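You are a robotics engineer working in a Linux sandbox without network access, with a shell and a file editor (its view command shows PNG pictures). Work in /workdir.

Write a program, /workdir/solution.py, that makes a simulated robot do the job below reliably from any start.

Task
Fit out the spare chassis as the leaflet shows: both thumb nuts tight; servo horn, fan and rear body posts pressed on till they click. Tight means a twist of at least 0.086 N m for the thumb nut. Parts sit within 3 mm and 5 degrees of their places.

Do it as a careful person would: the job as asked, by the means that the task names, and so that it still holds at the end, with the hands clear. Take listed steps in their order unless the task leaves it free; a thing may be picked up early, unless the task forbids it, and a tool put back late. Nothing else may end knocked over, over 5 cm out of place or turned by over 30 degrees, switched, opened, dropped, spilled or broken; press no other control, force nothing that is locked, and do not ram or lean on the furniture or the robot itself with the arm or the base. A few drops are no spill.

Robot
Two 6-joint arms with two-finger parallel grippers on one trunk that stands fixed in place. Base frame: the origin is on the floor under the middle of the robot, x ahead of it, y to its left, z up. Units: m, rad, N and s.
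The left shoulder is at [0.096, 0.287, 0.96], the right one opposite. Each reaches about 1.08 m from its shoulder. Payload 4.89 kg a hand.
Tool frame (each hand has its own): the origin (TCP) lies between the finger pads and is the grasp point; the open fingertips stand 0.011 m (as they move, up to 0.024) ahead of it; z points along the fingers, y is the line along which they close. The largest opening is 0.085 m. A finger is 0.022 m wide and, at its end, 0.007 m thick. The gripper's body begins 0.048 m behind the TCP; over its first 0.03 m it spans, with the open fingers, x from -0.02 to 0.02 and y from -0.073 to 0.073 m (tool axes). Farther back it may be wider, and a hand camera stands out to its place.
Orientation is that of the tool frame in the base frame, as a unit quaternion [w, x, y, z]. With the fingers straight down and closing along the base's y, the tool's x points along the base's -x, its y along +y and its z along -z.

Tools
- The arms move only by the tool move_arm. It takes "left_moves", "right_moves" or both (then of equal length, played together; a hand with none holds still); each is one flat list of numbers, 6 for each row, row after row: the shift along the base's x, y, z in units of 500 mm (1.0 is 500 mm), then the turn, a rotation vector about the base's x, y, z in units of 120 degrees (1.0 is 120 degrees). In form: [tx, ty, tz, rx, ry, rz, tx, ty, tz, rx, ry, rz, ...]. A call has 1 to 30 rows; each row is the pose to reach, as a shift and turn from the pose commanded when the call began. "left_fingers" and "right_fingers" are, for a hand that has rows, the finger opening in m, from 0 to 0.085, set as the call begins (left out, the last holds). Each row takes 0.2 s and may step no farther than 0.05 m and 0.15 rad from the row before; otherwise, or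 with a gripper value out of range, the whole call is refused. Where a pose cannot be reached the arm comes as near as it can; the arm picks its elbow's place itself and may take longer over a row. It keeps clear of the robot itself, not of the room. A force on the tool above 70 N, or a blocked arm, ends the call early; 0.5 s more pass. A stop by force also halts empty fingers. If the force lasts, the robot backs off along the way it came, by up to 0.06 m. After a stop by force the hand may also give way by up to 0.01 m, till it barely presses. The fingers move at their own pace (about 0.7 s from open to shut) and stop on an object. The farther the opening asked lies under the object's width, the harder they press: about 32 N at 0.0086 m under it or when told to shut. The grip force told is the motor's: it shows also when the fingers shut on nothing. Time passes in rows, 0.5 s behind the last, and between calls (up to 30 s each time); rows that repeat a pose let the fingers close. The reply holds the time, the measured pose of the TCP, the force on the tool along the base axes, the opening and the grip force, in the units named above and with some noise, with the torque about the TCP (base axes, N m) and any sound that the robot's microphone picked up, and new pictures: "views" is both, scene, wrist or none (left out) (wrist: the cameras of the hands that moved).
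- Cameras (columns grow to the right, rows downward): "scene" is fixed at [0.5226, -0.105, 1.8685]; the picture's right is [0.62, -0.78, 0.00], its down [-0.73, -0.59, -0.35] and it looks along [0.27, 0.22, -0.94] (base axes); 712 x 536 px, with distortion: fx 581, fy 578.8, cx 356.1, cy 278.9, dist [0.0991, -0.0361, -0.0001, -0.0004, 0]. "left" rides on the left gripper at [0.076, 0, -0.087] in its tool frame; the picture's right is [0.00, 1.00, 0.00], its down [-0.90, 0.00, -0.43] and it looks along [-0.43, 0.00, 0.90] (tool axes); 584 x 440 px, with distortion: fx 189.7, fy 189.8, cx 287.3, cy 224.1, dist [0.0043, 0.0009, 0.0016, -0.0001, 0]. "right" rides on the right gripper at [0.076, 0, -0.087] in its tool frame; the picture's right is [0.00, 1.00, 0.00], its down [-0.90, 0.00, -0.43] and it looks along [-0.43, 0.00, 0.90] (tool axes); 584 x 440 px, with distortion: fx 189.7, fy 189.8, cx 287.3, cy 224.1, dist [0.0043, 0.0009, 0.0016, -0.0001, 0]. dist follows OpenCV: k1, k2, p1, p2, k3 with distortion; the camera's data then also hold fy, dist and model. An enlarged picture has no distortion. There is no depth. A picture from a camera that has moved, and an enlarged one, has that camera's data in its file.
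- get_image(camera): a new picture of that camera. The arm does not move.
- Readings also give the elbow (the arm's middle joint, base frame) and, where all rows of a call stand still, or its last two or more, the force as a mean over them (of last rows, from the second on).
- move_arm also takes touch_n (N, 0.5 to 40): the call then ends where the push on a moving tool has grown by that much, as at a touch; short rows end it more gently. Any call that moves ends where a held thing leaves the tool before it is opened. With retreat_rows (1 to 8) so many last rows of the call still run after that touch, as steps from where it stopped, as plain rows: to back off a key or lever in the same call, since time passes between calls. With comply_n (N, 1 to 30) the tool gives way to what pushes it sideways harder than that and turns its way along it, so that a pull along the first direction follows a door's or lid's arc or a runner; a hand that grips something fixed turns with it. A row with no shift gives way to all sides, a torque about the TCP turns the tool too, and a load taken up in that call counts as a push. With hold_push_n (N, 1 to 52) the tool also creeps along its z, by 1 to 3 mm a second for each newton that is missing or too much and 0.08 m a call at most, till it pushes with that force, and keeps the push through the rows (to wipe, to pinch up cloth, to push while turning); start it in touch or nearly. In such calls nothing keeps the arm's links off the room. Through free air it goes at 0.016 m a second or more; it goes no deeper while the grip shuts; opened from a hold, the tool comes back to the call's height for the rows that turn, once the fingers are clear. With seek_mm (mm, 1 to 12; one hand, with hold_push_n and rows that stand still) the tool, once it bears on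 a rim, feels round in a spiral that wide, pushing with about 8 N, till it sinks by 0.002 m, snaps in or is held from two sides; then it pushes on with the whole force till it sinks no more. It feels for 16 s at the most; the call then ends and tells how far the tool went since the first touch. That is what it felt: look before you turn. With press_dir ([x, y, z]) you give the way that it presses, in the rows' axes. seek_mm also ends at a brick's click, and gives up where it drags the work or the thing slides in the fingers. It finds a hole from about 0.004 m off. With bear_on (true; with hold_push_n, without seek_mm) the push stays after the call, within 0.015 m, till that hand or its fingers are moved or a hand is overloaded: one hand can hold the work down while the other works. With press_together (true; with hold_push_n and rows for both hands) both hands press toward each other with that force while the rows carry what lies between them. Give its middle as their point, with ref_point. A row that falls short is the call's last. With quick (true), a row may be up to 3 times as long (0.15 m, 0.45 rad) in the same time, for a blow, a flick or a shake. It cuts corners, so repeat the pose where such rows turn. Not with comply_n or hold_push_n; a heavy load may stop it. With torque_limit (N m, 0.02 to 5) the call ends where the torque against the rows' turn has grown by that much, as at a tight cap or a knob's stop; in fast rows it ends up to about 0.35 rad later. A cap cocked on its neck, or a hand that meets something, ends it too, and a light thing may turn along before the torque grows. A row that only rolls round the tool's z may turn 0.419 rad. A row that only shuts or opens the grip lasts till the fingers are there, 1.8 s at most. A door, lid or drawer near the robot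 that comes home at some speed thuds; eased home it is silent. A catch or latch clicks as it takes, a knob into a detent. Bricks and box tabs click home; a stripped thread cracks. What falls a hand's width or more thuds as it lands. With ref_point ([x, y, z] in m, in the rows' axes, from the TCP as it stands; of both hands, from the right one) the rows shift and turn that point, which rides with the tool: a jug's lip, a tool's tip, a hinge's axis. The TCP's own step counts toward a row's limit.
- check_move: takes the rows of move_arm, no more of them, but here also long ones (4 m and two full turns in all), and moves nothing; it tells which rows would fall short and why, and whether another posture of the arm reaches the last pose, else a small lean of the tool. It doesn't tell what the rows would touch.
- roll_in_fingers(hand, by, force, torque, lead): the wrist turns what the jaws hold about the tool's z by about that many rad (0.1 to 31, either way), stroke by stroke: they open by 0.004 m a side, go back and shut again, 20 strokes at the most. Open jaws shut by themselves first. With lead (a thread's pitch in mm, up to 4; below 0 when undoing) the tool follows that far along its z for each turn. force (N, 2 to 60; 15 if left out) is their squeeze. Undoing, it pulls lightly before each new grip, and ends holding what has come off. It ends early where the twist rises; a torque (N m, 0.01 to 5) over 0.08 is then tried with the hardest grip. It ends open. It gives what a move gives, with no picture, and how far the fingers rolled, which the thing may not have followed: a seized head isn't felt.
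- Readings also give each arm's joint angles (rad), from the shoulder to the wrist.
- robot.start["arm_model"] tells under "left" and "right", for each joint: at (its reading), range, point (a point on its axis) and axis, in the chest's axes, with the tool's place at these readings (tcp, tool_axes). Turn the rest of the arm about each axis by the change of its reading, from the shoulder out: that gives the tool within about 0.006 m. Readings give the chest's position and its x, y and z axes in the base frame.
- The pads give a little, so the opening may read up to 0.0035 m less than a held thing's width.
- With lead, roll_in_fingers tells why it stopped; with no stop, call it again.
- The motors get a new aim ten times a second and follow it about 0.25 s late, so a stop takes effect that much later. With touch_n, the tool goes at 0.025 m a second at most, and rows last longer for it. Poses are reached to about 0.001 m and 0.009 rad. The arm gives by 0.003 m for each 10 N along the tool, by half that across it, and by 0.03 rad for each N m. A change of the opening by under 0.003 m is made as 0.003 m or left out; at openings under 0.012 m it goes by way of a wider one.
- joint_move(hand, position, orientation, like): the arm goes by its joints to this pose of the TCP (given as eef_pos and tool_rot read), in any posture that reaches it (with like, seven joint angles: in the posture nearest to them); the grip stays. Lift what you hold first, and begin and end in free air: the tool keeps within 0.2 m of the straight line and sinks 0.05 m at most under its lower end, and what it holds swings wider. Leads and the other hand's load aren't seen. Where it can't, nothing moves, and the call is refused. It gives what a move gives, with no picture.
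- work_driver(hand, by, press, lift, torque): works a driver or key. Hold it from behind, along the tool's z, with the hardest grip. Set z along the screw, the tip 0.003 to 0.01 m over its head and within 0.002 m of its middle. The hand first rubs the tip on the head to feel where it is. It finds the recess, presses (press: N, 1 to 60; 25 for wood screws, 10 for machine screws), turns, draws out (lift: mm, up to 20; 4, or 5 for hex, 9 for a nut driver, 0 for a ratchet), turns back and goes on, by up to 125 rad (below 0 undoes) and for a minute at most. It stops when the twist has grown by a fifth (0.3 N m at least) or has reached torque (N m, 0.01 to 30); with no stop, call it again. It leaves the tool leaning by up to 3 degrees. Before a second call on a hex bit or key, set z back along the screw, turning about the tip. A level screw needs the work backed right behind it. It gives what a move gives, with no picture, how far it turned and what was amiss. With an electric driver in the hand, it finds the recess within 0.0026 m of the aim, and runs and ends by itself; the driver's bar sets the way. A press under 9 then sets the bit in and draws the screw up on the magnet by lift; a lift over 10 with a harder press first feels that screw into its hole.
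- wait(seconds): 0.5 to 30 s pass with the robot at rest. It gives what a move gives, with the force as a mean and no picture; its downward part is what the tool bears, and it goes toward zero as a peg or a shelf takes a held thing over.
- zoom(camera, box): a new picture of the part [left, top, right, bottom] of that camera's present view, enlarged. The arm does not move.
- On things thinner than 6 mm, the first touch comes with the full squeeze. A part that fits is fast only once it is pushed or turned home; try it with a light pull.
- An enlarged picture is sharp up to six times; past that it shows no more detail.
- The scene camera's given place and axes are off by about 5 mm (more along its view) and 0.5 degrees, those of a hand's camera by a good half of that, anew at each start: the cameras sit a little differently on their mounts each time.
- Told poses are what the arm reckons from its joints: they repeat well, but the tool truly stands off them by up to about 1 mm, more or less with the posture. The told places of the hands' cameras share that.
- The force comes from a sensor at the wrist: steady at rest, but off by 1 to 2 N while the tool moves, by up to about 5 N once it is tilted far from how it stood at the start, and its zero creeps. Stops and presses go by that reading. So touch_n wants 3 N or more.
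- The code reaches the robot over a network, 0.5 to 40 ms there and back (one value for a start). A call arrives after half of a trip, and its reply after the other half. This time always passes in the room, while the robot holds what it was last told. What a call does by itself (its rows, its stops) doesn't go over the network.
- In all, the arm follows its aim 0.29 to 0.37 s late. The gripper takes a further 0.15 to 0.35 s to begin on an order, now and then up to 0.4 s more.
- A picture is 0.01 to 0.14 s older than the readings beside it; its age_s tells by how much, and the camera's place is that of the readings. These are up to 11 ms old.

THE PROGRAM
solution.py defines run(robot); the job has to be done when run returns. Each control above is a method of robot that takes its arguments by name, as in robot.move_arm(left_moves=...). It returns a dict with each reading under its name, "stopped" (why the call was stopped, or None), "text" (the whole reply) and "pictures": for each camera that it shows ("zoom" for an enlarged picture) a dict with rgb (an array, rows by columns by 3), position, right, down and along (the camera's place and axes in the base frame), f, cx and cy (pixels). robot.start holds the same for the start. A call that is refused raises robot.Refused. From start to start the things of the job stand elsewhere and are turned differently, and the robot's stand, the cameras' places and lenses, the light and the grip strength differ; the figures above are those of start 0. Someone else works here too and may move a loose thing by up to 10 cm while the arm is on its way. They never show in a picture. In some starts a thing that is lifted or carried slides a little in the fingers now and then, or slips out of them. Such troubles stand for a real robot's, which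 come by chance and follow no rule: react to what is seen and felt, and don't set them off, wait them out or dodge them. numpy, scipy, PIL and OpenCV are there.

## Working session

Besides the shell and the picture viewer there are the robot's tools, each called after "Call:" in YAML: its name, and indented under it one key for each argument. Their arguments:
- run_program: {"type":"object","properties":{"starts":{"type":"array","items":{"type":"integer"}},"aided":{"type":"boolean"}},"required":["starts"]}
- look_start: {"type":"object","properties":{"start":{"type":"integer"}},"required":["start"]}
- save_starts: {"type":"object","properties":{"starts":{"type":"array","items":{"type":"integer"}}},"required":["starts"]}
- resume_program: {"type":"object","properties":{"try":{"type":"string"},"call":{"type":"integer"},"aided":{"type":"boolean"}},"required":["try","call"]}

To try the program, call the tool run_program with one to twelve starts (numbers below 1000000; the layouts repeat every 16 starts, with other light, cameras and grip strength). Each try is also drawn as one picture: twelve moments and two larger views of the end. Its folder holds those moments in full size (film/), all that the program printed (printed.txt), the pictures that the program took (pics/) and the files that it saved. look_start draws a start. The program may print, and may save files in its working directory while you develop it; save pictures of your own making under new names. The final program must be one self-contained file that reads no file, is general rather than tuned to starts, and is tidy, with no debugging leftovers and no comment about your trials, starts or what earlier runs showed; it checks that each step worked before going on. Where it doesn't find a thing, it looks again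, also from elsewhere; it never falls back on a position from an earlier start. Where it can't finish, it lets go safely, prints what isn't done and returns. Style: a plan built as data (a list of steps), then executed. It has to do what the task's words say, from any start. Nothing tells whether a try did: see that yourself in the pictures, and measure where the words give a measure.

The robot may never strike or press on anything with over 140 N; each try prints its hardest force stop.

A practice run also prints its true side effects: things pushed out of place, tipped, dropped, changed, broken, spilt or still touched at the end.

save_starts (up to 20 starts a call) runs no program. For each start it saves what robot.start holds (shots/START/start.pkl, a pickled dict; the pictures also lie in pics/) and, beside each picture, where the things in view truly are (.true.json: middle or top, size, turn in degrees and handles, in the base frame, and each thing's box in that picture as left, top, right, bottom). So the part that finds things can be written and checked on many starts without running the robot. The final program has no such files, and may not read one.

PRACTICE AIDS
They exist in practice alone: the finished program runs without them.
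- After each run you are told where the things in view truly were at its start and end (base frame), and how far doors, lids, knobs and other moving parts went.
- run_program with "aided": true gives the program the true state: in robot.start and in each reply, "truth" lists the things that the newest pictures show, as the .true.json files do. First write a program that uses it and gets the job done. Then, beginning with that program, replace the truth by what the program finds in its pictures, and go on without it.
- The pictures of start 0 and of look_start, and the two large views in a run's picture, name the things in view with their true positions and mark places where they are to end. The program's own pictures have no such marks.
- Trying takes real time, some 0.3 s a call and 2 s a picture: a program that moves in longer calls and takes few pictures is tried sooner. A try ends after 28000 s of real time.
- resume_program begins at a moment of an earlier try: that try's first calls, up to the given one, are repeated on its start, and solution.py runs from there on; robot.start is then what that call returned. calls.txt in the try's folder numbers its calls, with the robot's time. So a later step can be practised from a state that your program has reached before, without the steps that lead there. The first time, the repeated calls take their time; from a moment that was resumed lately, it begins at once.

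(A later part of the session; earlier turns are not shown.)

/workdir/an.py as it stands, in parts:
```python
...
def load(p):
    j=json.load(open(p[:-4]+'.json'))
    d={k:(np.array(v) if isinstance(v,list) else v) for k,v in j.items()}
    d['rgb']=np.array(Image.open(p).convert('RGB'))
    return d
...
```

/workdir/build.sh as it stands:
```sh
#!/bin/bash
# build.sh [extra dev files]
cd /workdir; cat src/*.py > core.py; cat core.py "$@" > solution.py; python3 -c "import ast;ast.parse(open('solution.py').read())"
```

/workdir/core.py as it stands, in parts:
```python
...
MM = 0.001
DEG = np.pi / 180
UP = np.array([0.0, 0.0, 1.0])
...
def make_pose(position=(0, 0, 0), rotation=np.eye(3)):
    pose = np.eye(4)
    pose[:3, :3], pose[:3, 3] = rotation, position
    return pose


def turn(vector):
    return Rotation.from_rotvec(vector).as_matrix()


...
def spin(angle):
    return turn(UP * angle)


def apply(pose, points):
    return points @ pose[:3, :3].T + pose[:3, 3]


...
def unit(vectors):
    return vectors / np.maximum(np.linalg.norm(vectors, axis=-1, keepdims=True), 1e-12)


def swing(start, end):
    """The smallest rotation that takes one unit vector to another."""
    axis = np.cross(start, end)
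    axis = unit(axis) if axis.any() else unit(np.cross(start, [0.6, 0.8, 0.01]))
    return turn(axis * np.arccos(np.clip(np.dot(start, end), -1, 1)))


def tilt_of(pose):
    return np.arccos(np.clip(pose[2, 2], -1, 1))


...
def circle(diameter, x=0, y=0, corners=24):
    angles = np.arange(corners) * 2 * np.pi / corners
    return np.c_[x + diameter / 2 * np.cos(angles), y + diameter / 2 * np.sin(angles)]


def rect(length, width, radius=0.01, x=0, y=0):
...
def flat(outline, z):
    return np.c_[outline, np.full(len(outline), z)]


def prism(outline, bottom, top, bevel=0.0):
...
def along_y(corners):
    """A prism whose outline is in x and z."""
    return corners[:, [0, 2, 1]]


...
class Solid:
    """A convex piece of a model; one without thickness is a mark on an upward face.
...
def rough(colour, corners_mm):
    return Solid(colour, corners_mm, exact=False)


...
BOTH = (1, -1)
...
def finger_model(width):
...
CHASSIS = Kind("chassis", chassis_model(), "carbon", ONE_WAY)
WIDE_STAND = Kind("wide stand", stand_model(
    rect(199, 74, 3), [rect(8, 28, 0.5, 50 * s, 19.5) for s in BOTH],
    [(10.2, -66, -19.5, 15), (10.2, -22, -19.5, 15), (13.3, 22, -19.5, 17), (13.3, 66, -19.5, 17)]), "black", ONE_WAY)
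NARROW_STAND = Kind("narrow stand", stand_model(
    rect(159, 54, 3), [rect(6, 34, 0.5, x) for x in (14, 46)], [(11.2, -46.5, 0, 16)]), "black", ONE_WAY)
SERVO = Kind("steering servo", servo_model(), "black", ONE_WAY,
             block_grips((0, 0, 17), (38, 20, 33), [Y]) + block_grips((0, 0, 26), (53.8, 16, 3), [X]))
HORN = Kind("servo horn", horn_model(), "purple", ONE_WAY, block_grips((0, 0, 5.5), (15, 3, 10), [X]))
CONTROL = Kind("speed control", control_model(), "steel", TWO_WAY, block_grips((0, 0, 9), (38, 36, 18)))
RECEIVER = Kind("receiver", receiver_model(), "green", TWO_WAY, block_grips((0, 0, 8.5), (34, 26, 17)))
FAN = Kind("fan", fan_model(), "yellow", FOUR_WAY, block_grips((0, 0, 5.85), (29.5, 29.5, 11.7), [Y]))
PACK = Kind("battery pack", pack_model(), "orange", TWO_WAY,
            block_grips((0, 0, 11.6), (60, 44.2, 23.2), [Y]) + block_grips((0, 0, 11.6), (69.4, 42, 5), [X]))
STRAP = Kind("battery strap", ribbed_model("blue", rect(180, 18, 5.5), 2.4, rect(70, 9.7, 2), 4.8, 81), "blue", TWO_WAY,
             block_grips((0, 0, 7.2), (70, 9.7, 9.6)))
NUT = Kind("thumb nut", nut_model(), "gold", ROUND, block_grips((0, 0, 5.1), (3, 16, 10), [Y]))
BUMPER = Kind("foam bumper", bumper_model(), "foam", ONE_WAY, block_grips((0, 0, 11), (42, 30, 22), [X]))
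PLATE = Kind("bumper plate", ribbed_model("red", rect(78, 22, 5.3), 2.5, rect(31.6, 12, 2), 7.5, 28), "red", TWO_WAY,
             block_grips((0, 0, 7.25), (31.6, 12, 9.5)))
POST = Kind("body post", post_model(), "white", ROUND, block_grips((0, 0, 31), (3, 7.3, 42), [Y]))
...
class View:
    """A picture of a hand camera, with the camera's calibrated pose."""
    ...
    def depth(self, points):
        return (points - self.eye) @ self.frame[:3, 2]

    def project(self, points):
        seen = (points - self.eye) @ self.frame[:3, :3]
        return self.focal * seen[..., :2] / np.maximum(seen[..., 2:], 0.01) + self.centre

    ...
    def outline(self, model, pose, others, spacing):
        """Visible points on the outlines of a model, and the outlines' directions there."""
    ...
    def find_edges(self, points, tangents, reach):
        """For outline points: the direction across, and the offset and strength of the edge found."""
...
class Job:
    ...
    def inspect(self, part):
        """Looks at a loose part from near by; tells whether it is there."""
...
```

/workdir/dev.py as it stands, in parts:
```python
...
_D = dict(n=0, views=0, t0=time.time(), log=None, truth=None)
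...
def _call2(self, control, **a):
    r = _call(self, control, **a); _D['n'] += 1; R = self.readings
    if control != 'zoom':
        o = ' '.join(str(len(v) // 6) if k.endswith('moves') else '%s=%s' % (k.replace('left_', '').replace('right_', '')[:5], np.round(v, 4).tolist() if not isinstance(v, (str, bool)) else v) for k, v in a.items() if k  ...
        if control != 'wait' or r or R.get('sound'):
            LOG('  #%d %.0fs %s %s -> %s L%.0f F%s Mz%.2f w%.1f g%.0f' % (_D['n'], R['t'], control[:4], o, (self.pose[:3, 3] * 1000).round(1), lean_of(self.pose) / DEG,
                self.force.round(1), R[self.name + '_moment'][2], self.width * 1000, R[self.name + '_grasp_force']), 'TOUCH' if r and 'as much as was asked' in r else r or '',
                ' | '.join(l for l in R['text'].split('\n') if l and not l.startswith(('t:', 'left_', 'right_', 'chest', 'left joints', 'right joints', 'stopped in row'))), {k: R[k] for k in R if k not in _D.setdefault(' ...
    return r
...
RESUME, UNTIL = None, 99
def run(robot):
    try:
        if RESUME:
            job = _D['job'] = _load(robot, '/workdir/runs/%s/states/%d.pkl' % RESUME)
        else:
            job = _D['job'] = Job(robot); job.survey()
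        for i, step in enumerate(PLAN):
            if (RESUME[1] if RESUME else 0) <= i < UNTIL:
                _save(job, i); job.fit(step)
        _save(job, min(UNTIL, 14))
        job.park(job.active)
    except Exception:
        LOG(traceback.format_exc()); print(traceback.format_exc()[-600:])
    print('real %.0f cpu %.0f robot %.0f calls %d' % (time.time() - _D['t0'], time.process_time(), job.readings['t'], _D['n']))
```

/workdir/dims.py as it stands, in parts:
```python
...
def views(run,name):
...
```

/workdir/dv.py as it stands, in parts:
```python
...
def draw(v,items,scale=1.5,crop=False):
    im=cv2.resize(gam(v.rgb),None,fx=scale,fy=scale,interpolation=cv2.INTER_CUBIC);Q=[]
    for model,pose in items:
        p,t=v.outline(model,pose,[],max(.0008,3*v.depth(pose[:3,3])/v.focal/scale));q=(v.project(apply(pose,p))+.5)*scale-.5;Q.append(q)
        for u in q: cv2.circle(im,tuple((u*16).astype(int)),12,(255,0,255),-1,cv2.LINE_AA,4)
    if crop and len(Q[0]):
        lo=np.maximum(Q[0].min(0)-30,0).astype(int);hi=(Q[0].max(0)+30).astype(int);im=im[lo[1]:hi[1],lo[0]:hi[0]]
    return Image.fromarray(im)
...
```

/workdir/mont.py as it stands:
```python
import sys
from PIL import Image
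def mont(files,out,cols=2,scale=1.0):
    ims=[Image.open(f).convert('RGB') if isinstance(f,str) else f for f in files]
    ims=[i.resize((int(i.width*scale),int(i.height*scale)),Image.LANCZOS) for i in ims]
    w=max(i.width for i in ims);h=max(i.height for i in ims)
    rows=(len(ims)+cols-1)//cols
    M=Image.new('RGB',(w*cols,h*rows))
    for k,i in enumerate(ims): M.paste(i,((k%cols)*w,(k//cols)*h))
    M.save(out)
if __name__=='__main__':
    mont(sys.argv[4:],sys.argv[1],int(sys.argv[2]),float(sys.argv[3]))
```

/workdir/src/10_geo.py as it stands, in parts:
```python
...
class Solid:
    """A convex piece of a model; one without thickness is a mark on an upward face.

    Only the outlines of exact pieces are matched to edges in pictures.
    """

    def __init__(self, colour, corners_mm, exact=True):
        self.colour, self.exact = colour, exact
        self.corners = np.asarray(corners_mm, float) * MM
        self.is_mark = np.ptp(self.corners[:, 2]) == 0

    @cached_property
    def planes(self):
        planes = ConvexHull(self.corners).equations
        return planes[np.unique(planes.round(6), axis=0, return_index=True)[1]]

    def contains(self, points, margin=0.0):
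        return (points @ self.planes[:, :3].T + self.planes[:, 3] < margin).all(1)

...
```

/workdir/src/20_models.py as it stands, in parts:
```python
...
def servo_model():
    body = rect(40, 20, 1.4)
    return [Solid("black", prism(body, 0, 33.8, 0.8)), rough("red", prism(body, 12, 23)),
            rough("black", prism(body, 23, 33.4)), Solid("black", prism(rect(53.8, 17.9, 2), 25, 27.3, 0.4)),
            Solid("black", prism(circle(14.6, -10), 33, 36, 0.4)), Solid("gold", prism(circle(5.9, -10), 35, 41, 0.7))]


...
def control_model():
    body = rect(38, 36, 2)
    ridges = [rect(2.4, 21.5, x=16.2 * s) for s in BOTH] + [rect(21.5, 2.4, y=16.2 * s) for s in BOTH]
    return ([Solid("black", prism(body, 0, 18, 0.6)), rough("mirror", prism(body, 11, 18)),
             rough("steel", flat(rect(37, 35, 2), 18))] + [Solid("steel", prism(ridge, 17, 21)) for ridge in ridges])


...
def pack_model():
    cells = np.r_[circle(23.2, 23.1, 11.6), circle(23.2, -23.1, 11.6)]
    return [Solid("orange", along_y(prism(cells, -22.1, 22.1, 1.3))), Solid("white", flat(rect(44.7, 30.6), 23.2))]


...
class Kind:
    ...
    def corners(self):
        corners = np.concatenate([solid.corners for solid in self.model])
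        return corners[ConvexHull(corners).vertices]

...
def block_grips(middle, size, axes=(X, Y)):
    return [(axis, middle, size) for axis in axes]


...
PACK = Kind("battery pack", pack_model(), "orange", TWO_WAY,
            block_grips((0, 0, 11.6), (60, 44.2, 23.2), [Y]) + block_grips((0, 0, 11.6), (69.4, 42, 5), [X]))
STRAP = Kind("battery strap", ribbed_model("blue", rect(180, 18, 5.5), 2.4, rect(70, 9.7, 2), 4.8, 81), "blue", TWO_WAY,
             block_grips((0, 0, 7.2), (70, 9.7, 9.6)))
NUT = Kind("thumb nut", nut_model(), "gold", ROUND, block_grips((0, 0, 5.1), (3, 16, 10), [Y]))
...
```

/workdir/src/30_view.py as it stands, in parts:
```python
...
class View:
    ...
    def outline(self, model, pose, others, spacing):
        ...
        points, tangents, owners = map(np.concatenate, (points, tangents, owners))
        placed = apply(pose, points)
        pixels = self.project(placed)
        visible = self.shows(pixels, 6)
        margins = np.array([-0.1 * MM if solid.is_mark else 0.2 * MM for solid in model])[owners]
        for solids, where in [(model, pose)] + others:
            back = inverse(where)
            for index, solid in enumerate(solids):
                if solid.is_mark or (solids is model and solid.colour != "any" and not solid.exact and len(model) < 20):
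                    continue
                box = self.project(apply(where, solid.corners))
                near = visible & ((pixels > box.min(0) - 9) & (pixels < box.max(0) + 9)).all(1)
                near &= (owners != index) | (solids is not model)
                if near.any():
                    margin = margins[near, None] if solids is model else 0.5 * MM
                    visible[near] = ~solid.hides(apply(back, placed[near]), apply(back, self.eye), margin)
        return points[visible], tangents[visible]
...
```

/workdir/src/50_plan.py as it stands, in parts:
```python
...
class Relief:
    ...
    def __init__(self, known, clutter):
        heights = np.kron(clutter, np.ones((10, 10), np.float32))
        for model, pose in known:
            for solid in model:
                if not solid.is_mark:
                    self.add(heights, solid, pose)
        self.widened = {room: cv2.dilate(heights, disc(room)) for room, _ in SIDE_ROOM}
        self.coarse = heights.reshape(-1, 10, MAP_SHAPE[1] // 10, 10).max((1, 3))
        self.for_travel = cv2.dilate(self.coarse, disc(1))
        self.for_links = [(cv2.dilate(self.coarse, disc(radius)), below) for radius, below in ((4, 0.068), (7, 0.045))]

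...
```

```bash
cd /workdir && python3 - <<'E'
p='dev.py';s=open(p).read()
s=s.replace("{k: R[k] for k in R if k not in _D.setdefault('keys', set(R)) and R[k] is not None} or ''","{k: R[k] for k in R if k not in _D.setdefault('keys', set(R)) and R[k] is not None and 'times' not in k} or ''")
s=s.replace("print(traceback.format_exc()[-600:])","print(traceback.format_exc()[-150:])")
open(p,'w').write(s)
E
cat >> dv.py <<'E'
BY={k.name:k for k in (CHASSIS,WIDE_STAND,NARROW_STAND,SERVO,HORN,CONTROL,RECEIVER,FAN,PACK,STRAP,NUT,BUMPER,PLATE,POST)}
def V(run,i):
    d=pickle.load(open(f'runs/{run}/views/{i:03d}.pkl','rb'));v=View.__new__(View);v.__dict__.update(d);v.rgb=cv2.imdecode(d['rgb'],1);return v
def nxt(run,i,name):
    """poses of things as the following view remembers them"""
    try: w=V(run,i+1)
    except Exception: w=V(run,i)
    return [(BY[n].model,p) for n,p,h,s in w.things if name in n and p is not None]
E
cat > sv.py <<'E'
# sv.py run out cols scale idx[:name] ...
from dv import *
run=sys.argv[1];I=[]
for a in sys.argv[4:]:
    i,_,n=a.partition(':');v=V(run,int(i))
    I.append(draw(v,[x for m in n.split(',') for x in nxt(run,int(i),m)] if n else [],float(sys.argv[3])))
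mont(I,'v/a.png',int(sys.argv[2]))
E
ls runs/013_start0/views; python3 sv.py 013_start0 2 1.2 $(ls runs/013_start0/views | tail -3 | sed 's/.pkl/:strap/')
```

```text
037.pkl
038.pkl
039.pkl
040.pkl
041.pkl
042.pkl
043.pkl
044.pkl
045.pkl
046.pkl
047.pkl
048.pkl
049.pkl
```

View /workdir/v/a.png

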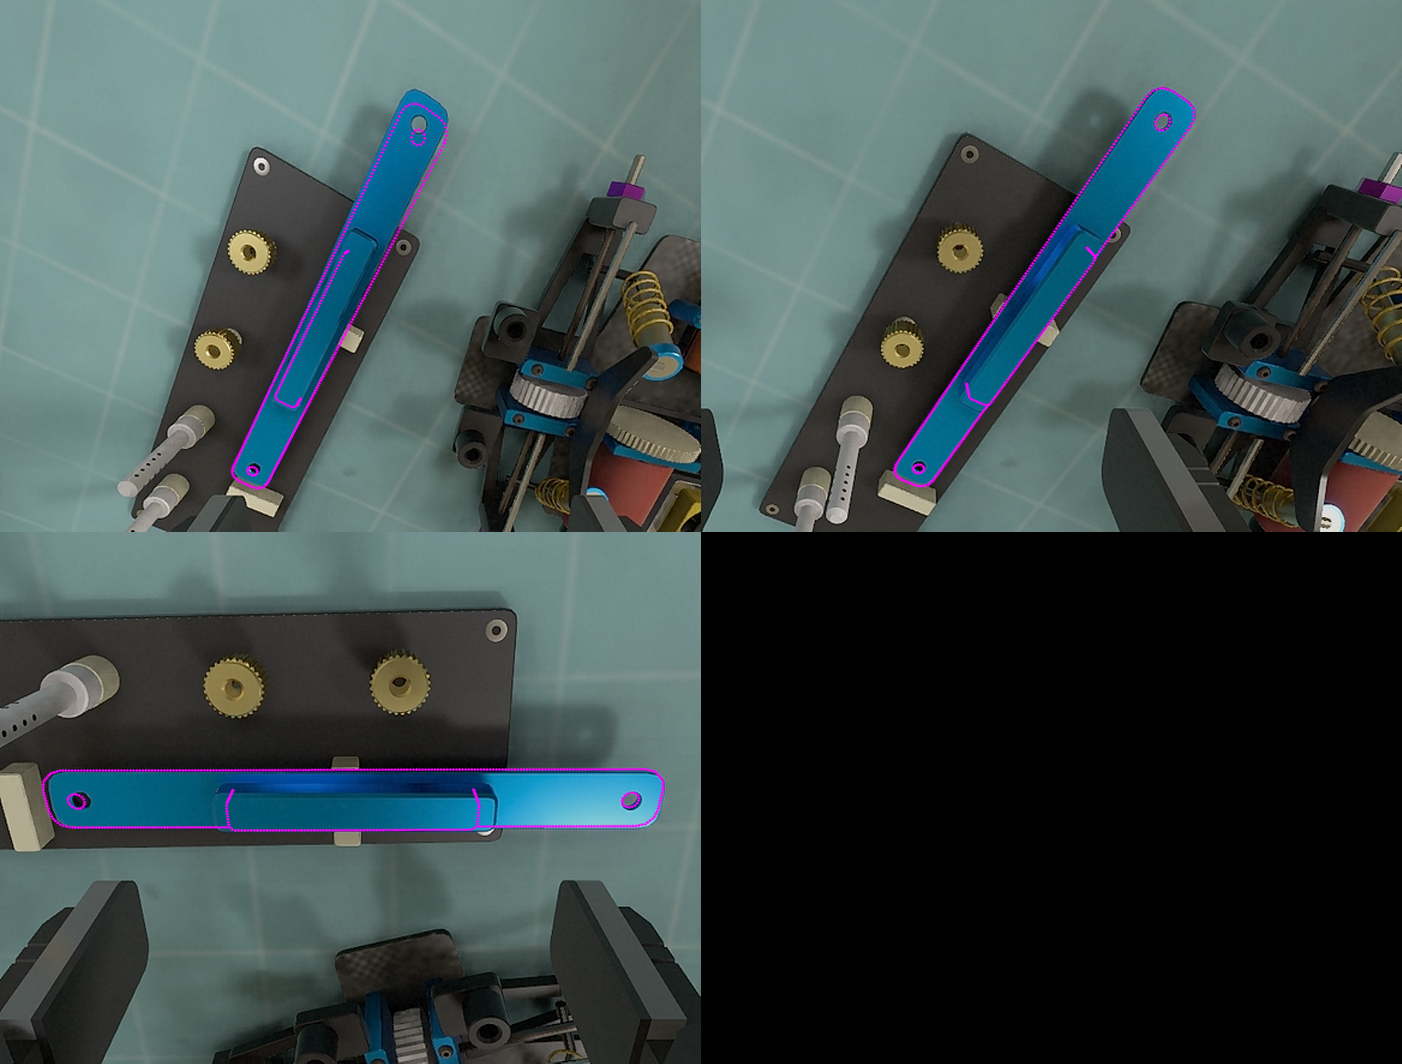

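```bash
cd /workdir && python3 - <<'E'
from dv import *
I=[]
for i,n in [(18,'speed'),(19,'speed'),(21,'speed'),(22,'speed'),(23,'speed'),(24,'speed'),(8,'servo'),(9,'servo'),(10,'servo')]:
    v=V('012_start0',i);k=CONTROL if n=='speed' else SERVO
    p=[x for x in nxt('012_start0',i,k.name)][0]
    if i in(24,10):
        w=V('012_start0',i+1);h=[t[2] for t in w.things if t[0]==k.name][0];p=(k.model,v.hand@h)
    q=v.project(apply(p[1],k.corners));s=380/np.ptp(q,axis=0).max()
    im=draw(v,[p],s,True);I.append(im)
mont(I,'v/a.png',3)
E
```

```text
(no output)
```

View /workdir/v/a.png

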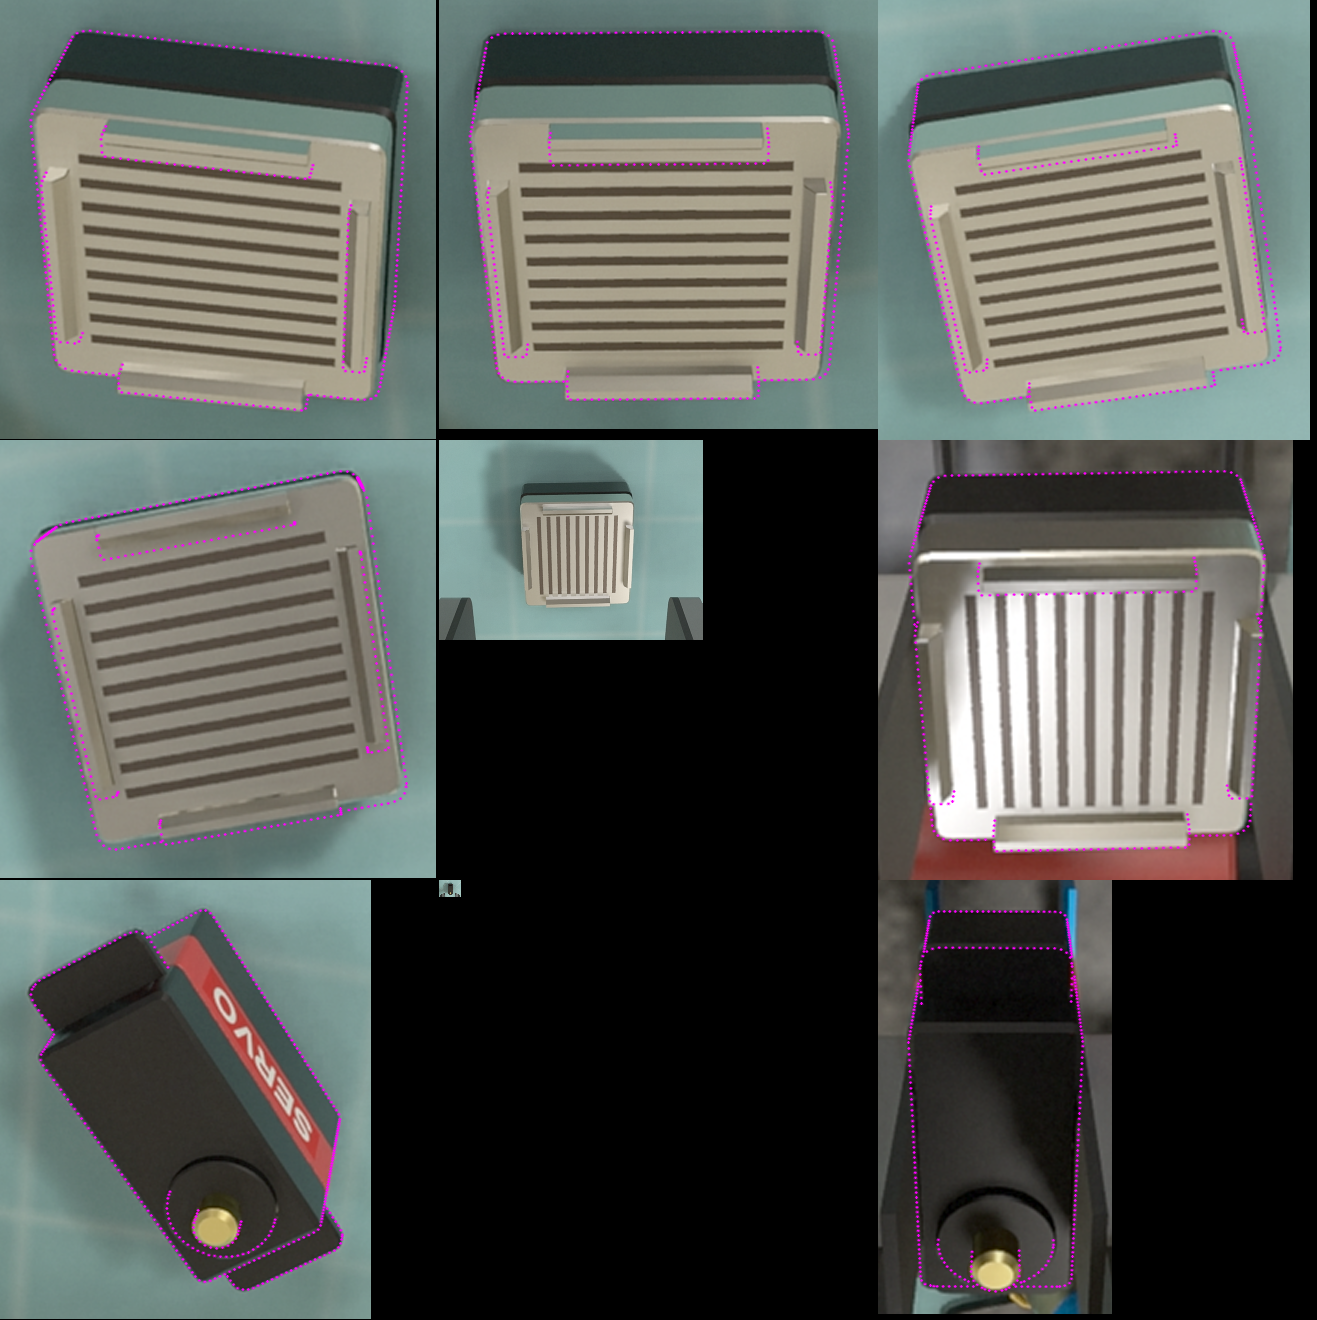

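```bash
cd /workdir && cat > fd.py <<'E'
"""fits model dimensions to saved views. groups: [(views, pose, level)]"""
from dv import *
from scipy.optimize import least_squares
def ring(v,solid,pose):
    q=v.project(apply(pose,solid.corners));return q[cv2.convexHull(q.astype(np.float32),returnPoints=False)[:,0]]
def sdist(R,P):
    e=np.roll(R,-1,0)-R;n=unit(np.c_[e[:,1],-e[:,0]]);n*=np.sign(((R-R.mean(0))*n).sum(1))[:,None]
    return ((P[:,None]-R)*n).sum(2).max(1)
def fitdims(make,th,groups,fixed=(),others=None,reaches=(1.5,1,.6,.5),zs=.3):
    keys=[k for k in th if k not in fixed];th=dict(th);P=[g[1] for g in groups];th0=dict(th)
    for reach in reaches:
        M=make(**th);obs=[]
        for gi,(vs,_,lv) in enumerate(groups):
            for v in vs:
                oth=[(finger_model(v.width),v.hand)]+(others or [])
                pts,tg=v.outline(M,P[gi],oth,.0006);W=apply(P[gi],pts);n,o,s=v.find_edges(W,tg@P[gi][:3,:3].T,reach*MM)
                q0=v.project(W);q=v.project(W+n*o[:,None]);ex=[i for i,S in enumerate(M) if S.exact]
                own=np.array(ex)[np.argmin([abs(sdist(ring(v,M[i],P[gi]),q0)) for i in ex],0)]
                for i in ex:
                    m=(own==i)&(s>.05)
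                    if m.any(): obs.append((gi,v,i,q[m],np.clip(s[m]/.15,0,1)*v.depth(P[gi][:3,3])/v.focal/MM))
        def un(x):
            t=dict(th);t.update(zip(keys,x));d=x[len(keys):].reshape(-1,6)
            return t,[make_pose(p[:3,3]+a[:3]*MM,turn(a[3:]*DEG)@p[:3,:3]) for p,a in zip(P,d)]
        def res(x):
            t,Q=un(x);M=make(**t);r=[sdist(ring(v,M[i],Q[g]),q)*w for g,v,i,q,w in obs]
            r.append([.05*(t[k]-th0[k]) for k in keys])
            for q,g in zip(Q,groups):
                if g[2]: r.append(np.r_[q[:2,2]/DEG*1.5,(q[2,3]-g[1][2,3])/MM*.3/zs])
            return np.concatenate(r)
        x=least_squares(res,np.r_[[th[k] for k in keys],np.zeros(6*len(P))],loss='cauchy',f_scale=.15,max_nfev=12,diff_step=None,x_scale=1).x
        th,P=un(x)
    print({k:round(float(v),2) for k,v in th.items()},'rms',np.median(abs(res(np.r_[[th[k] for k in keys],np.zeros(6*len(P))]))))
    for p in P: print('  ',(p[:3,3]*1000).round(1),round(tilt_of(p)/DEG,2))
    return th,P
def level(p,z=None):
    q=make_pose(p[:3,3].copy(),swing(p[:3,2],UP)@p[:3,:3])
    if z: q[2,3]=z
    return q
def show(M,groups,P,cols=4):
    I=[]
    for g,p in zip(groups,P):
        for v in g[0]:
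            q=v.project(apply(p,np.concatenate([s.corners for s in M])));I.append(draw(v,[(M,p)],300/np.ptp(q,axis=0).max(),True))
    mont(I,'v/a.png',cols)
E
cat > f1.py <<'E'
from fd import *
r='012_start0'
def esc(L=38,W=36,H=11,l=37,w=35,h=18,rl=21.5,ri=15,ro=17.3,rh=21,fl=28,fw=25.2):
    ridges=[rect(ro-ri,rl,x=(ro+ri)/2*s) for s in BOTH]+[rect(rl,ro-ri,y=(ro+ri)/2*s) for s in BOTH]
    return [Solid("black",prism(rect(L,W,2),0,H,.6)),rough('mirror',prism(rect(l,w,2),H,h)),Solid("steel",flat(rect(l,w,2),h)),Solid('steel',flat(rect(fl,fw),h))]+[rough('steel',prism(x,h,rh)) for x in ridges]
import inspect
th={k:v.default for k,v in inspect.signature(esc).parameters.items()}
p1=level(nxt(r,18,'speed')[0][1],.74);p2=level(nxt(r,22,'speed')[0][1],.74)
G=[([V(r,i)],p1,1) for i in(17,18,19)]+[([V(r,i)],p2,1) for i in(21,22)]+[([V(r,23)],p2@make_pose(rotation=spin(np.pi)),1)]
t,P=fitdims(esc,th,G,fixed=('L','W','rl','ri','ro','rh'));show(esc(**t),G,P)
r='013_start0'
def strap(L=180,W=18,T=2.4,rl=80,rw=9.7,H=12,d=4.8,x=81,r=5.5):
    return [Solid('blue', prism(rect(L,W,r), 0, T, 0.4))]+[Solid("any", flat(circle(d, x * s), T)) for s in BOTH]+ [Solid('blue', prism(rect(rl,rw,2), 1.2, H, 0.9))]
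th={k:v.default for k,v in inspect.signature(strap).parameters.items()}
p=nxt(r,48,'strap')[0][1]
fitdims(strap,th,[([V(r,i) for i in(47,48)],p,0),([V(r,49)],p,0)],fixed=('L',))
def pack(D=23.2,c=23.1,W=44.2,b=1.3,l=44.7,w=30.6):
    cells = np.r_[circle(D, c, D/2), circle(D, -c, D/2)]
    return [Solid("orange", along_y(prism(cells, -W/2, W/2, b))), Solid("white", flat(rect(l, w), D))]
th={k:v.default for k,v in inspect.signature(pack).parameters.items()}
T=V(r,47).things;a=[p for _,p in nxt(r,38,'pack')];b=[p for _,p in nxt(r,43,'pack')]
p1=min(a,key=lambda p:p[1,3]);p2=min(b,key=lambda p:p[1,3])
fitdims(pack,th,[([V(r,i) for i in(37,38)],level(p1,.74),1),([V(r,39)],level(p1,.74),1),([V(r,i) for i in(42,43)],level(p2,.74),1),([V(r,44)],level(p2,.74),1)])
E
export OMP_NUM_THREADS=1; time python3 f1.py
```

```text
{'L': 38.0, 'W': 36.0, 'H': 10.85, 'l': 36.99, 'w': 35.53, 'h': 17.07, 'rl': 21.5, 'ri': 15.0, 'ro': 17.3, 'rh': 21.0, 'fl': 28.09, 'fw': 24.54} rms 0.0521859797815563
   [984.1 418.6 740.7] 0.71
   [984.7 417.5 739.7] 1.68
   [984.2 418.6 740.9] 1.11
   [880.8 289.9 740.4] 1.21
   [880.9 289.4 742.4] 3.46
   [880.5 290.8 740.1] 0.24
{'L': 180.0, 'W': 18.19, 'T': 0.99, 'rl': 78.9, 'rw': 9.56, 'H': 12.28, 'd': 4.98, 'x': 80.91, 'r': 5.3} rms 0.09880194855230381
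   [767.8 -35.  757.7] 1.91
   [767.2 -34.6 758.1] 0.45
{'D': 23.15, 'c': 22.88, 'W': 43.68, 'b': 1.13, 'l': 44.24, 'w': 30.23} rms 0.05431418670679672
   [ 904.4 -254.3  739.9] 0.24
   [ 904.1 -254.8  739.6] 0.14
   [ 835.1 -181.3  739.5] 0.19
   [ 834.7 -181.2  739.6] 0.16
real	0m13.070s
user	0m12.974s
sys	0m0.056s
```

View /workdir/v/a.png

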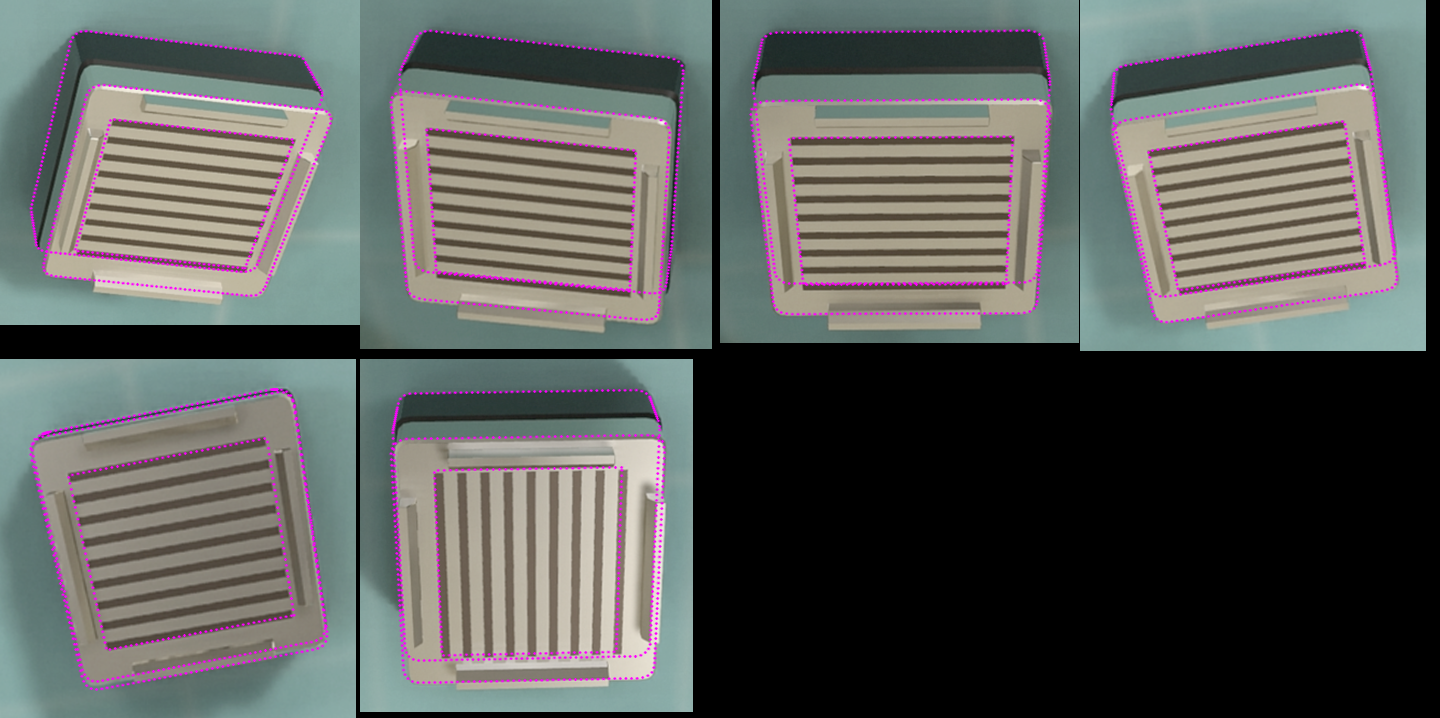

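```bash
cd /workdir && python3 - <<'E'
p='src/10_geo.py';s=open(p).read()
s=s.replace('''    Only the outlines of exact pieces are matched to edges in pictures.
    """

    def __init__(self, colour, corners_mm, exact=True):
        self.colour, self.exact = colour, exact
        self.corners = np.asarray(corners_mm, float) * MM
        self.is_mark = np.ptp(self.corners[:, 2]) == 0
''','''    Only the outlines of exact pieces are matched to edges in pictures. A tint merely colours
    a part of another piece.
    """

    def __init__(self, colour, corners_mm, exact=True, tint=False):
        self.colour, self.exact = colour, exact and not tint
        self.corners = np.asarray(corners_mm, float) * MM
        self.is_mark = np.ptp(self.corners[:, 2]) == 0
        self.has_body = not (self.is_mark or tint)
''')
open(p,'w').write(s)
p='src/20_models.py';s=open(p).read()
s=s.replace('''rough("red", prism(body, 12, 23)),
            rough("black", prism(body, 23, 33.4)), Solid("black", prism(rect(53.8, 17.9, 2), 25, 27.3, 0.4)),''','''Solid("red", prism(body, 12, 23), tint=True),
            Solid("black", prism(body, 23, 33.4), tint=True), Solid("black", prism(rect(53.8, 17.9, 2), 25, 27.3, 0.4)),''')
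s=s.replace('''    body = rect(38, 36, 2)
''','''    sink = rect(37, 35, 2)
''')
s=s.replace('''    return ([Solid("black", prism(body, 0, 18, 0.6)), rough("mirror", prism(body, 11, 18)),
             rough("steel", flat(rect(37, 35, 2), 18))] + [Solid("steel", prism(ridge, 17, 21)) for ridge in ridges])''','''    return ([Solid("black", prism(rect(38, 36, 2), 0, 11, 0.6)), rough("mirror", prism(sink, 11, 17.8)),
             Solid("steel", flat(sink, 17.8))] + [rough("steel", prism(ridge, 17, 21)) for ridge in ridges])''')
s=s.replace('''np.r_[circle(23.2, 23.1, 11.6), circle(23.2, -23.1, 11.6)]''','''np.r_[circle(23.1, 23, 11.55), circle(23.1, -23, 11.55)]''')
s=s.replace('''prism(cells, -22.1, 22.1, 1.3))), Solid("white", flat(rect(44.7, 30.6), 23.2))]''','''prism(cells, -21.95, 21.95, 1.2))), Solid("white", flat(rect(44.4, 30.4), 23.1))]''')
s=s.replace("(60, 44.2, 23.2)","(60, 45, 23.2)").replace("(69.4, 42, 5)","(69, 42, 5)")
s=s.replace("rect(70, 9.7, 2), 4.8, 81)","rect(79.6, 9.8, 2), 5, 81)").replace("block_grips((0, 0, 7.2), (70, 9.7, 9.6))","block_grips((0, 0, 7.2), (78, 10, 9.6), [Y])")
open(p,'w').write(s)
p='src/30_view.py';s=open(p).read()
s=s.replace('''if solid.is_mark or (solids is model and solid.colour != "any" and not solid.exact and len(model) < 20):''','''if not solid.has_body:''')
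open(p,'w').write(s)
for p in('src/50_plan.py','src/70_job.py'):
    s=open(p).read();s=s.replace("if not solid.is_mark","if solid.has_body");open(p,'w').write(s)
E
./build.sh; cat > f1.py <<'E'
from fd import *
r='012_start0'
def esc(L=38,W=36,H=11,l=37,w=35,h=18,rl=21.5,ri=15,ro=17.3,rh=21):
    ridges=[rect(ro-ri,rl,x=(ro+ri)/2*s) for s in BOTH]+[rect(rl,ro-ri,y=(ro+ri)/2*s) for s in BOTH]
    return [Solid("black",prism(rect(L,W,2),0,H,.6)),rough('mirror',prism(rect(l,w,2),H,h)),Solid("steel",flat(rect(l,w,2),h))]+[rough('steel',prism(x,h,rh)) for x in ridges]
import inspect
th={k:v.default for k,v in inspect.signature(esc).parameters.items()}
p1=level(nxt(r,18,'speed')[0][1],.74);p2=level(nxt(r,22,'speed')[0][1],.74)
G=[([V(r,i)],p1,1) for i in(17,18,19)]+[([V(r,i)],p2,1) for i in(21,22)]+[([V(r,23)],p2@make_pose(rotation=spin(np.pi)),1)]
t,P=fitdims(esc,th,G,fixed=('L','W','rl','ri','ro','rh'));show(esc(**t),G,P)
E
python3 f1.py; tail -3 runs/013_start0/calls.txt; head -2 runs/013_start0/calls.txt
cat > o.py <<'E'
RESUME=('013_start0',7);UNTIL=9
E
./build.sh dev.py o.py
```

```text
{'L': 38.0, 'W': 36.0, 'H': 10.9, 'l': 37.26, 'w': 35.36, 'h': 17.63, 'rl': 21.5, 'ri': 15.0, 'ro': 17.3, 'rh': 21.0} rms 0.031046225038202868
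   [984.6 418.7 740. ] 0.32
   [984.9 417.7 740. ] 2.35
   [985.1 418.1 739.5] 0.37
   [881.6 290.1 739.2] 0.51
   [880.9 290.2 739.7] 1.31
   [880.3 291.1 739.1] 0.25
268 430.9 s move_arm
269 433.1 s move_arm
270 434.9 s move_arm
1 2.5 s move_arm
2 4.3 s move_arm
```

Call:
resume_program:
  try: "013_start0"
  call: 256
  aided: true

```text
start 0: the program ran to its end; ended at 439 s after 13 calls; force stops 0; side effects: sc strap is still touched; picture: runs/014_start0/film.png
truly, at the start (base frame, m): spare chassis middle [0.712, 0.206, 0.776], turned -76.0 degrees; saddle pack middle [0.904, -0.254, 0.751], turned 92.0 degrees; saddle pack middle [0.834, -0.181, 0.751], turned 89.0 degrees; battery strap middle [0.767, -0.035, 0.762], turned -1.0 degrees; steering servo middle [0.819, 0.563, 0.76], turned -142.0 degrees; radio receiver middle [0.899, 0.199, 0.748], turned -107.0 degrees; speed control middle [0.984, 0.419, 0.75], turned 82.0 degrees; foam bumper middle [1.033, 0.528, 0.751], turned -138.0 degrees; bumper plate middle [0.711, 0.556, 0.746], turned -98.0 degrees; thumb nut middle [0.754, -0.07, 0.76], turned -90.0 degrees; body post middle [0.842, -0.07, 0.779], turned -90.0 degrees; thumb nut middle [0.798, -0.07, 0.76], turned -90.0 degrees; body post middle [0.886, -0.07, 0.779], turned -90.0 degrees; servo horn middle [0.745, 0.46, 0.761], turned -90.0 degrees; cooling fan middle [0.896, -0.137, 0.746], turned 62.0 degrees
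truly, at the end (base frame, m): spare chassis middle [0.712, 0.206, 0.776], turned -76.0 degrees; saddle pack middle [0.662, 0.214, 0.754], turned -76.0 degrees; saddle pack middle [0.68, 0.143, 0.754], turned 104.0 degrees; battery strap middle [0.767, -0.034, 0.762], turned -2.0 degrees; steering servo middle [0.744, 0.265, 0.763], turned -76.0 degrees; radio receiver middle [0.756, 0.215, 0.751], turned 104.0 degrees; speed control middle [0.768, 0.169, 0.753], turned -76.0 degrees; foam bumper middle [1.033, 0.528, 0.751], turned -138.0 degrees; bumper plate middle [0.711, 0.556, 0.746], turned -98.0 degrees; thumb nut middle [0.754, -0.07, 0.76], turned -90.0 degrees; body post middle [0.842, -0.07, 0.779], turned -90.0 degrees; thumb nut middle [0.798, -0.07, 0.76], turned -90.0 degrees; body post middle [0.886, -0.07, 0.779], turned -90.0 degrees; servo horn middle [0.733, 0.272, 0.785], turned -75.0 degrees; cooling fan middle [0.768, 0.169, 0.767], turned 104.0 degrees; leaflet middle [1.113, 0.166, 0.873], turned -88.0 degrees
6, in pick
    raise Trouble(f"the fingers did not close on the {part.kind.name}")
<run_path>.Trouble: the fingers did not close on the battery strap

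real 133 cpu 5 robot 438 calls 269
```

```bash
cd /workdir && cut -c1-200 runs/014_start0/log.txt | grep -v "view\|^> \(find\|inspect\)\|^= inspect" | head -20; ls runs/014_start0/film runs/014_start0/pics | head -40;  python3 sv.py 014_start0 2 1 49:strap
```

```text
STATE 7 call 256
> fit  battery strap
  #257 417s move 15 finge=0.085 -> [776.7  13.4 863.8] L0 F[ 0.  -0.1 -0.9] Mz0.01 w84.8 g0   
  #260 420s move 3 finge=0.085 -> [773.7 -76.4 863.8] L0 F[ 0.1  0.1 -0.1] Mz-0.02 w84.8 g0   
= locate battery strap  [771.  -34.5 755. ] T0.0 y-1.9  0.012 -> 0.979 [767.8 -34.9 757.4] T3.0 y-1.2 
= route   battery strap battery strap -> left c0.8 lean 3/0 w10/22/18 True 
> pick  battery strap left c0.8 lean 3/0 w10/22/18
> park  right
  #263 426s move 13 -> [ 549.8 -499.  1101.9] L0 F[-0.2 -0.1 -1.1] Mz-0.03 w84.8 g0   
  #264 432s move 17 finge=0.022 -> [767.9 -30.1 835.8] L3 F[-0.3  0.6  0.3] Mz0.01 w22.0 g0   
  fit pick battery strap share 0.84 d[-0.88  0.28  0.01] r[-0.08 -0.13 -0.01] -> [767.  -34.6 757.4] T3.1 y-1.2
  #267 434s move 1 -> [766.5 -31.4 815.6] L3 F[0.3 0.4 0.7] Mz-0.02 w22.0 g0   
  #268 437s move 8 touch=4 -> [766.2 -32.9 786.2] L3 F[0.2 0.2 1. ] Mz0.00 w22.0 g0   
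  #269 438s move 4 finge=0.001 -> [766.2 -32.9 786.2] L3 F[0.3 0.2 0.9] Mz0.02 w12.0 g32   
! pick the fingers did not close on the battery strap
! fit the fingers did not close on the battery strap
Traceback (most recent call last):
  File "solution.py", line 1640, in run
    _save(job, i); job.fit(step)
                   ~~~~~~~^^^^^^
runs/014_start0/film:
00_327s.png
01_346s.png
02_346s.png
03_364s.png
04_364s.png
05_388s.png
06_388s.png
07_409s.png
08_409s.png
09_432s.png
10_432s.png
11_439s.png

runs/014_start0/pics:
294_zoom.json
294_zoom.png
297_zoom.json
297_zoom.png
302_zoom.json
302_zoom.png
```

View /workdir/runs/014_start0/film.png

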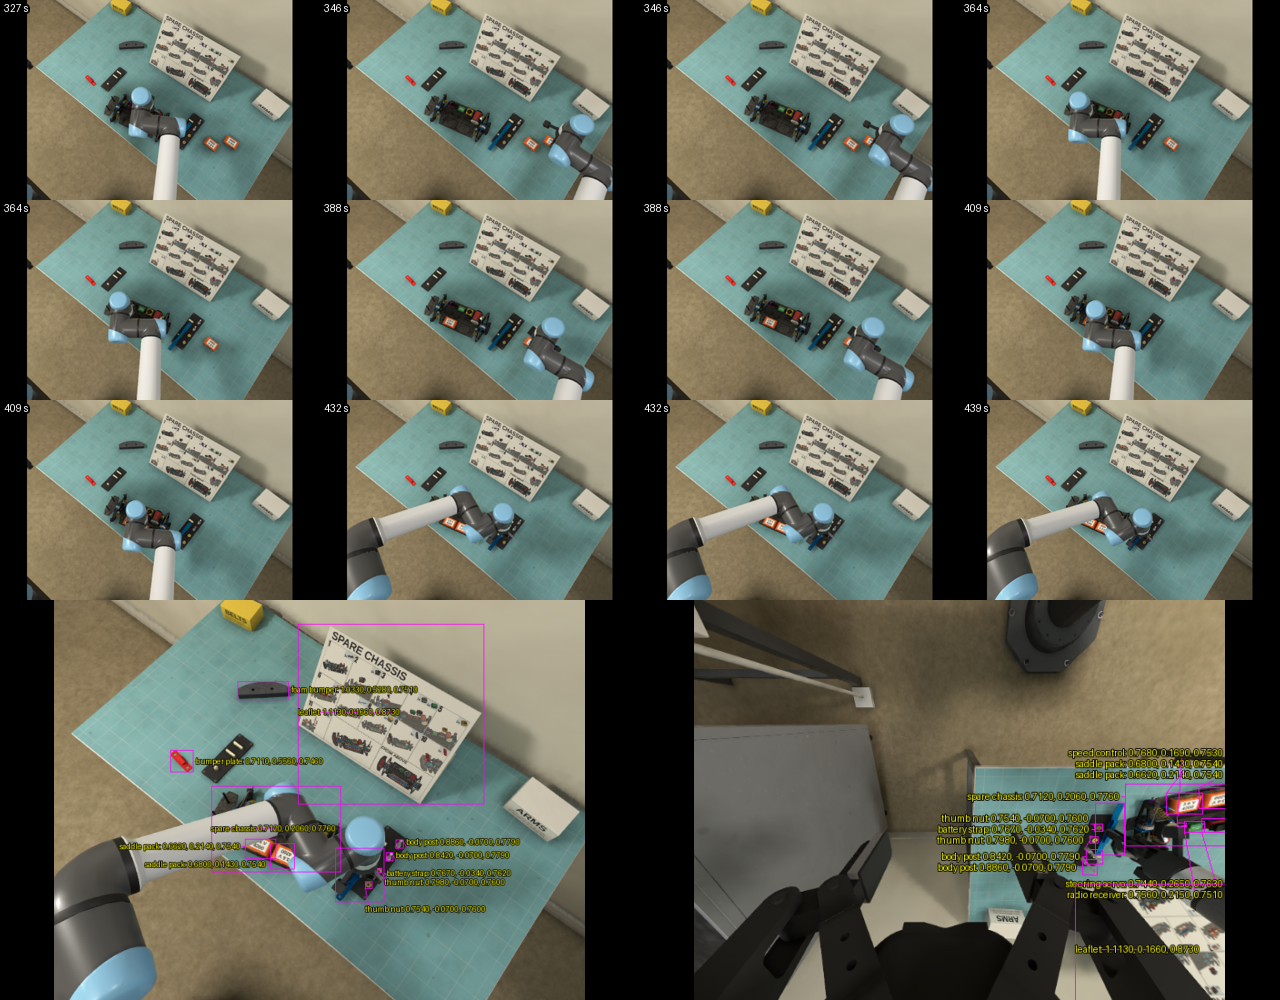

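```bash
cd /workdir && cat > f1.py <<'E'
from fd import *
import inspect
r='013_start0'
def strap(L=180,W=18,T=2.4,rl=80,rw=12,H=12,d=4.8,x=81,r=5.5,b=.9):
    return [Solid('blue', prism(rect(L,W,r), 0, T, 0.4))]+[Solid("any", flat(circle(d, x * s), T)) for s in BOTH]+ [Solid('blue', prism(rect(rl,rw,2), 1.2, H, b))]
th={k:v.default for k,v in inspect.signature(strap).parameters.items()}
p=level(nxt(r,48,'strap')[0][1],.756)
G=[([V(r,i)],p,1) for i in(47,48,49)]+[([V('014_start0',49)],p,1)]
t,P=fitdims(strap,th,G,fixed=('L','rw'),zs=1)
mont([draw(g[0][0],[(strap(**t),p)],1.6,True) for g,p in zip(G,P)],'v/a.png',2)
E
python3 f1.py; sed -i 's/rect(79.6, 9.8, 2), 5, 81)/rect(80, 12, 2), 5, 81)/; s/(78, 10, 9.6), \[Y\]/(78, 12, 9.6), [Y]/; s/sink = rect(37, 35, 2)/sink = rect(37.2, 35.2, 2)/' src/20_models.py; ./build.sh dev.py o.py
```

```text
{'L': 180.0, 'W': 17.91, 'T': 1.26, 'rl': 79.49, 'rw': 12.0, 'H': 10.6, 'd': 5.37, 'x': 81.13, 'r': 5.3, 'b': 1.44} rms 0.07503779025360287
   [767.3 -35.4 755.8] 2.61
   [767.9 -35.4 758.2] 1.76
   [767.7 -34.5 757.6] 0.71
   [766.7 -35.  756.6] 7.0
```

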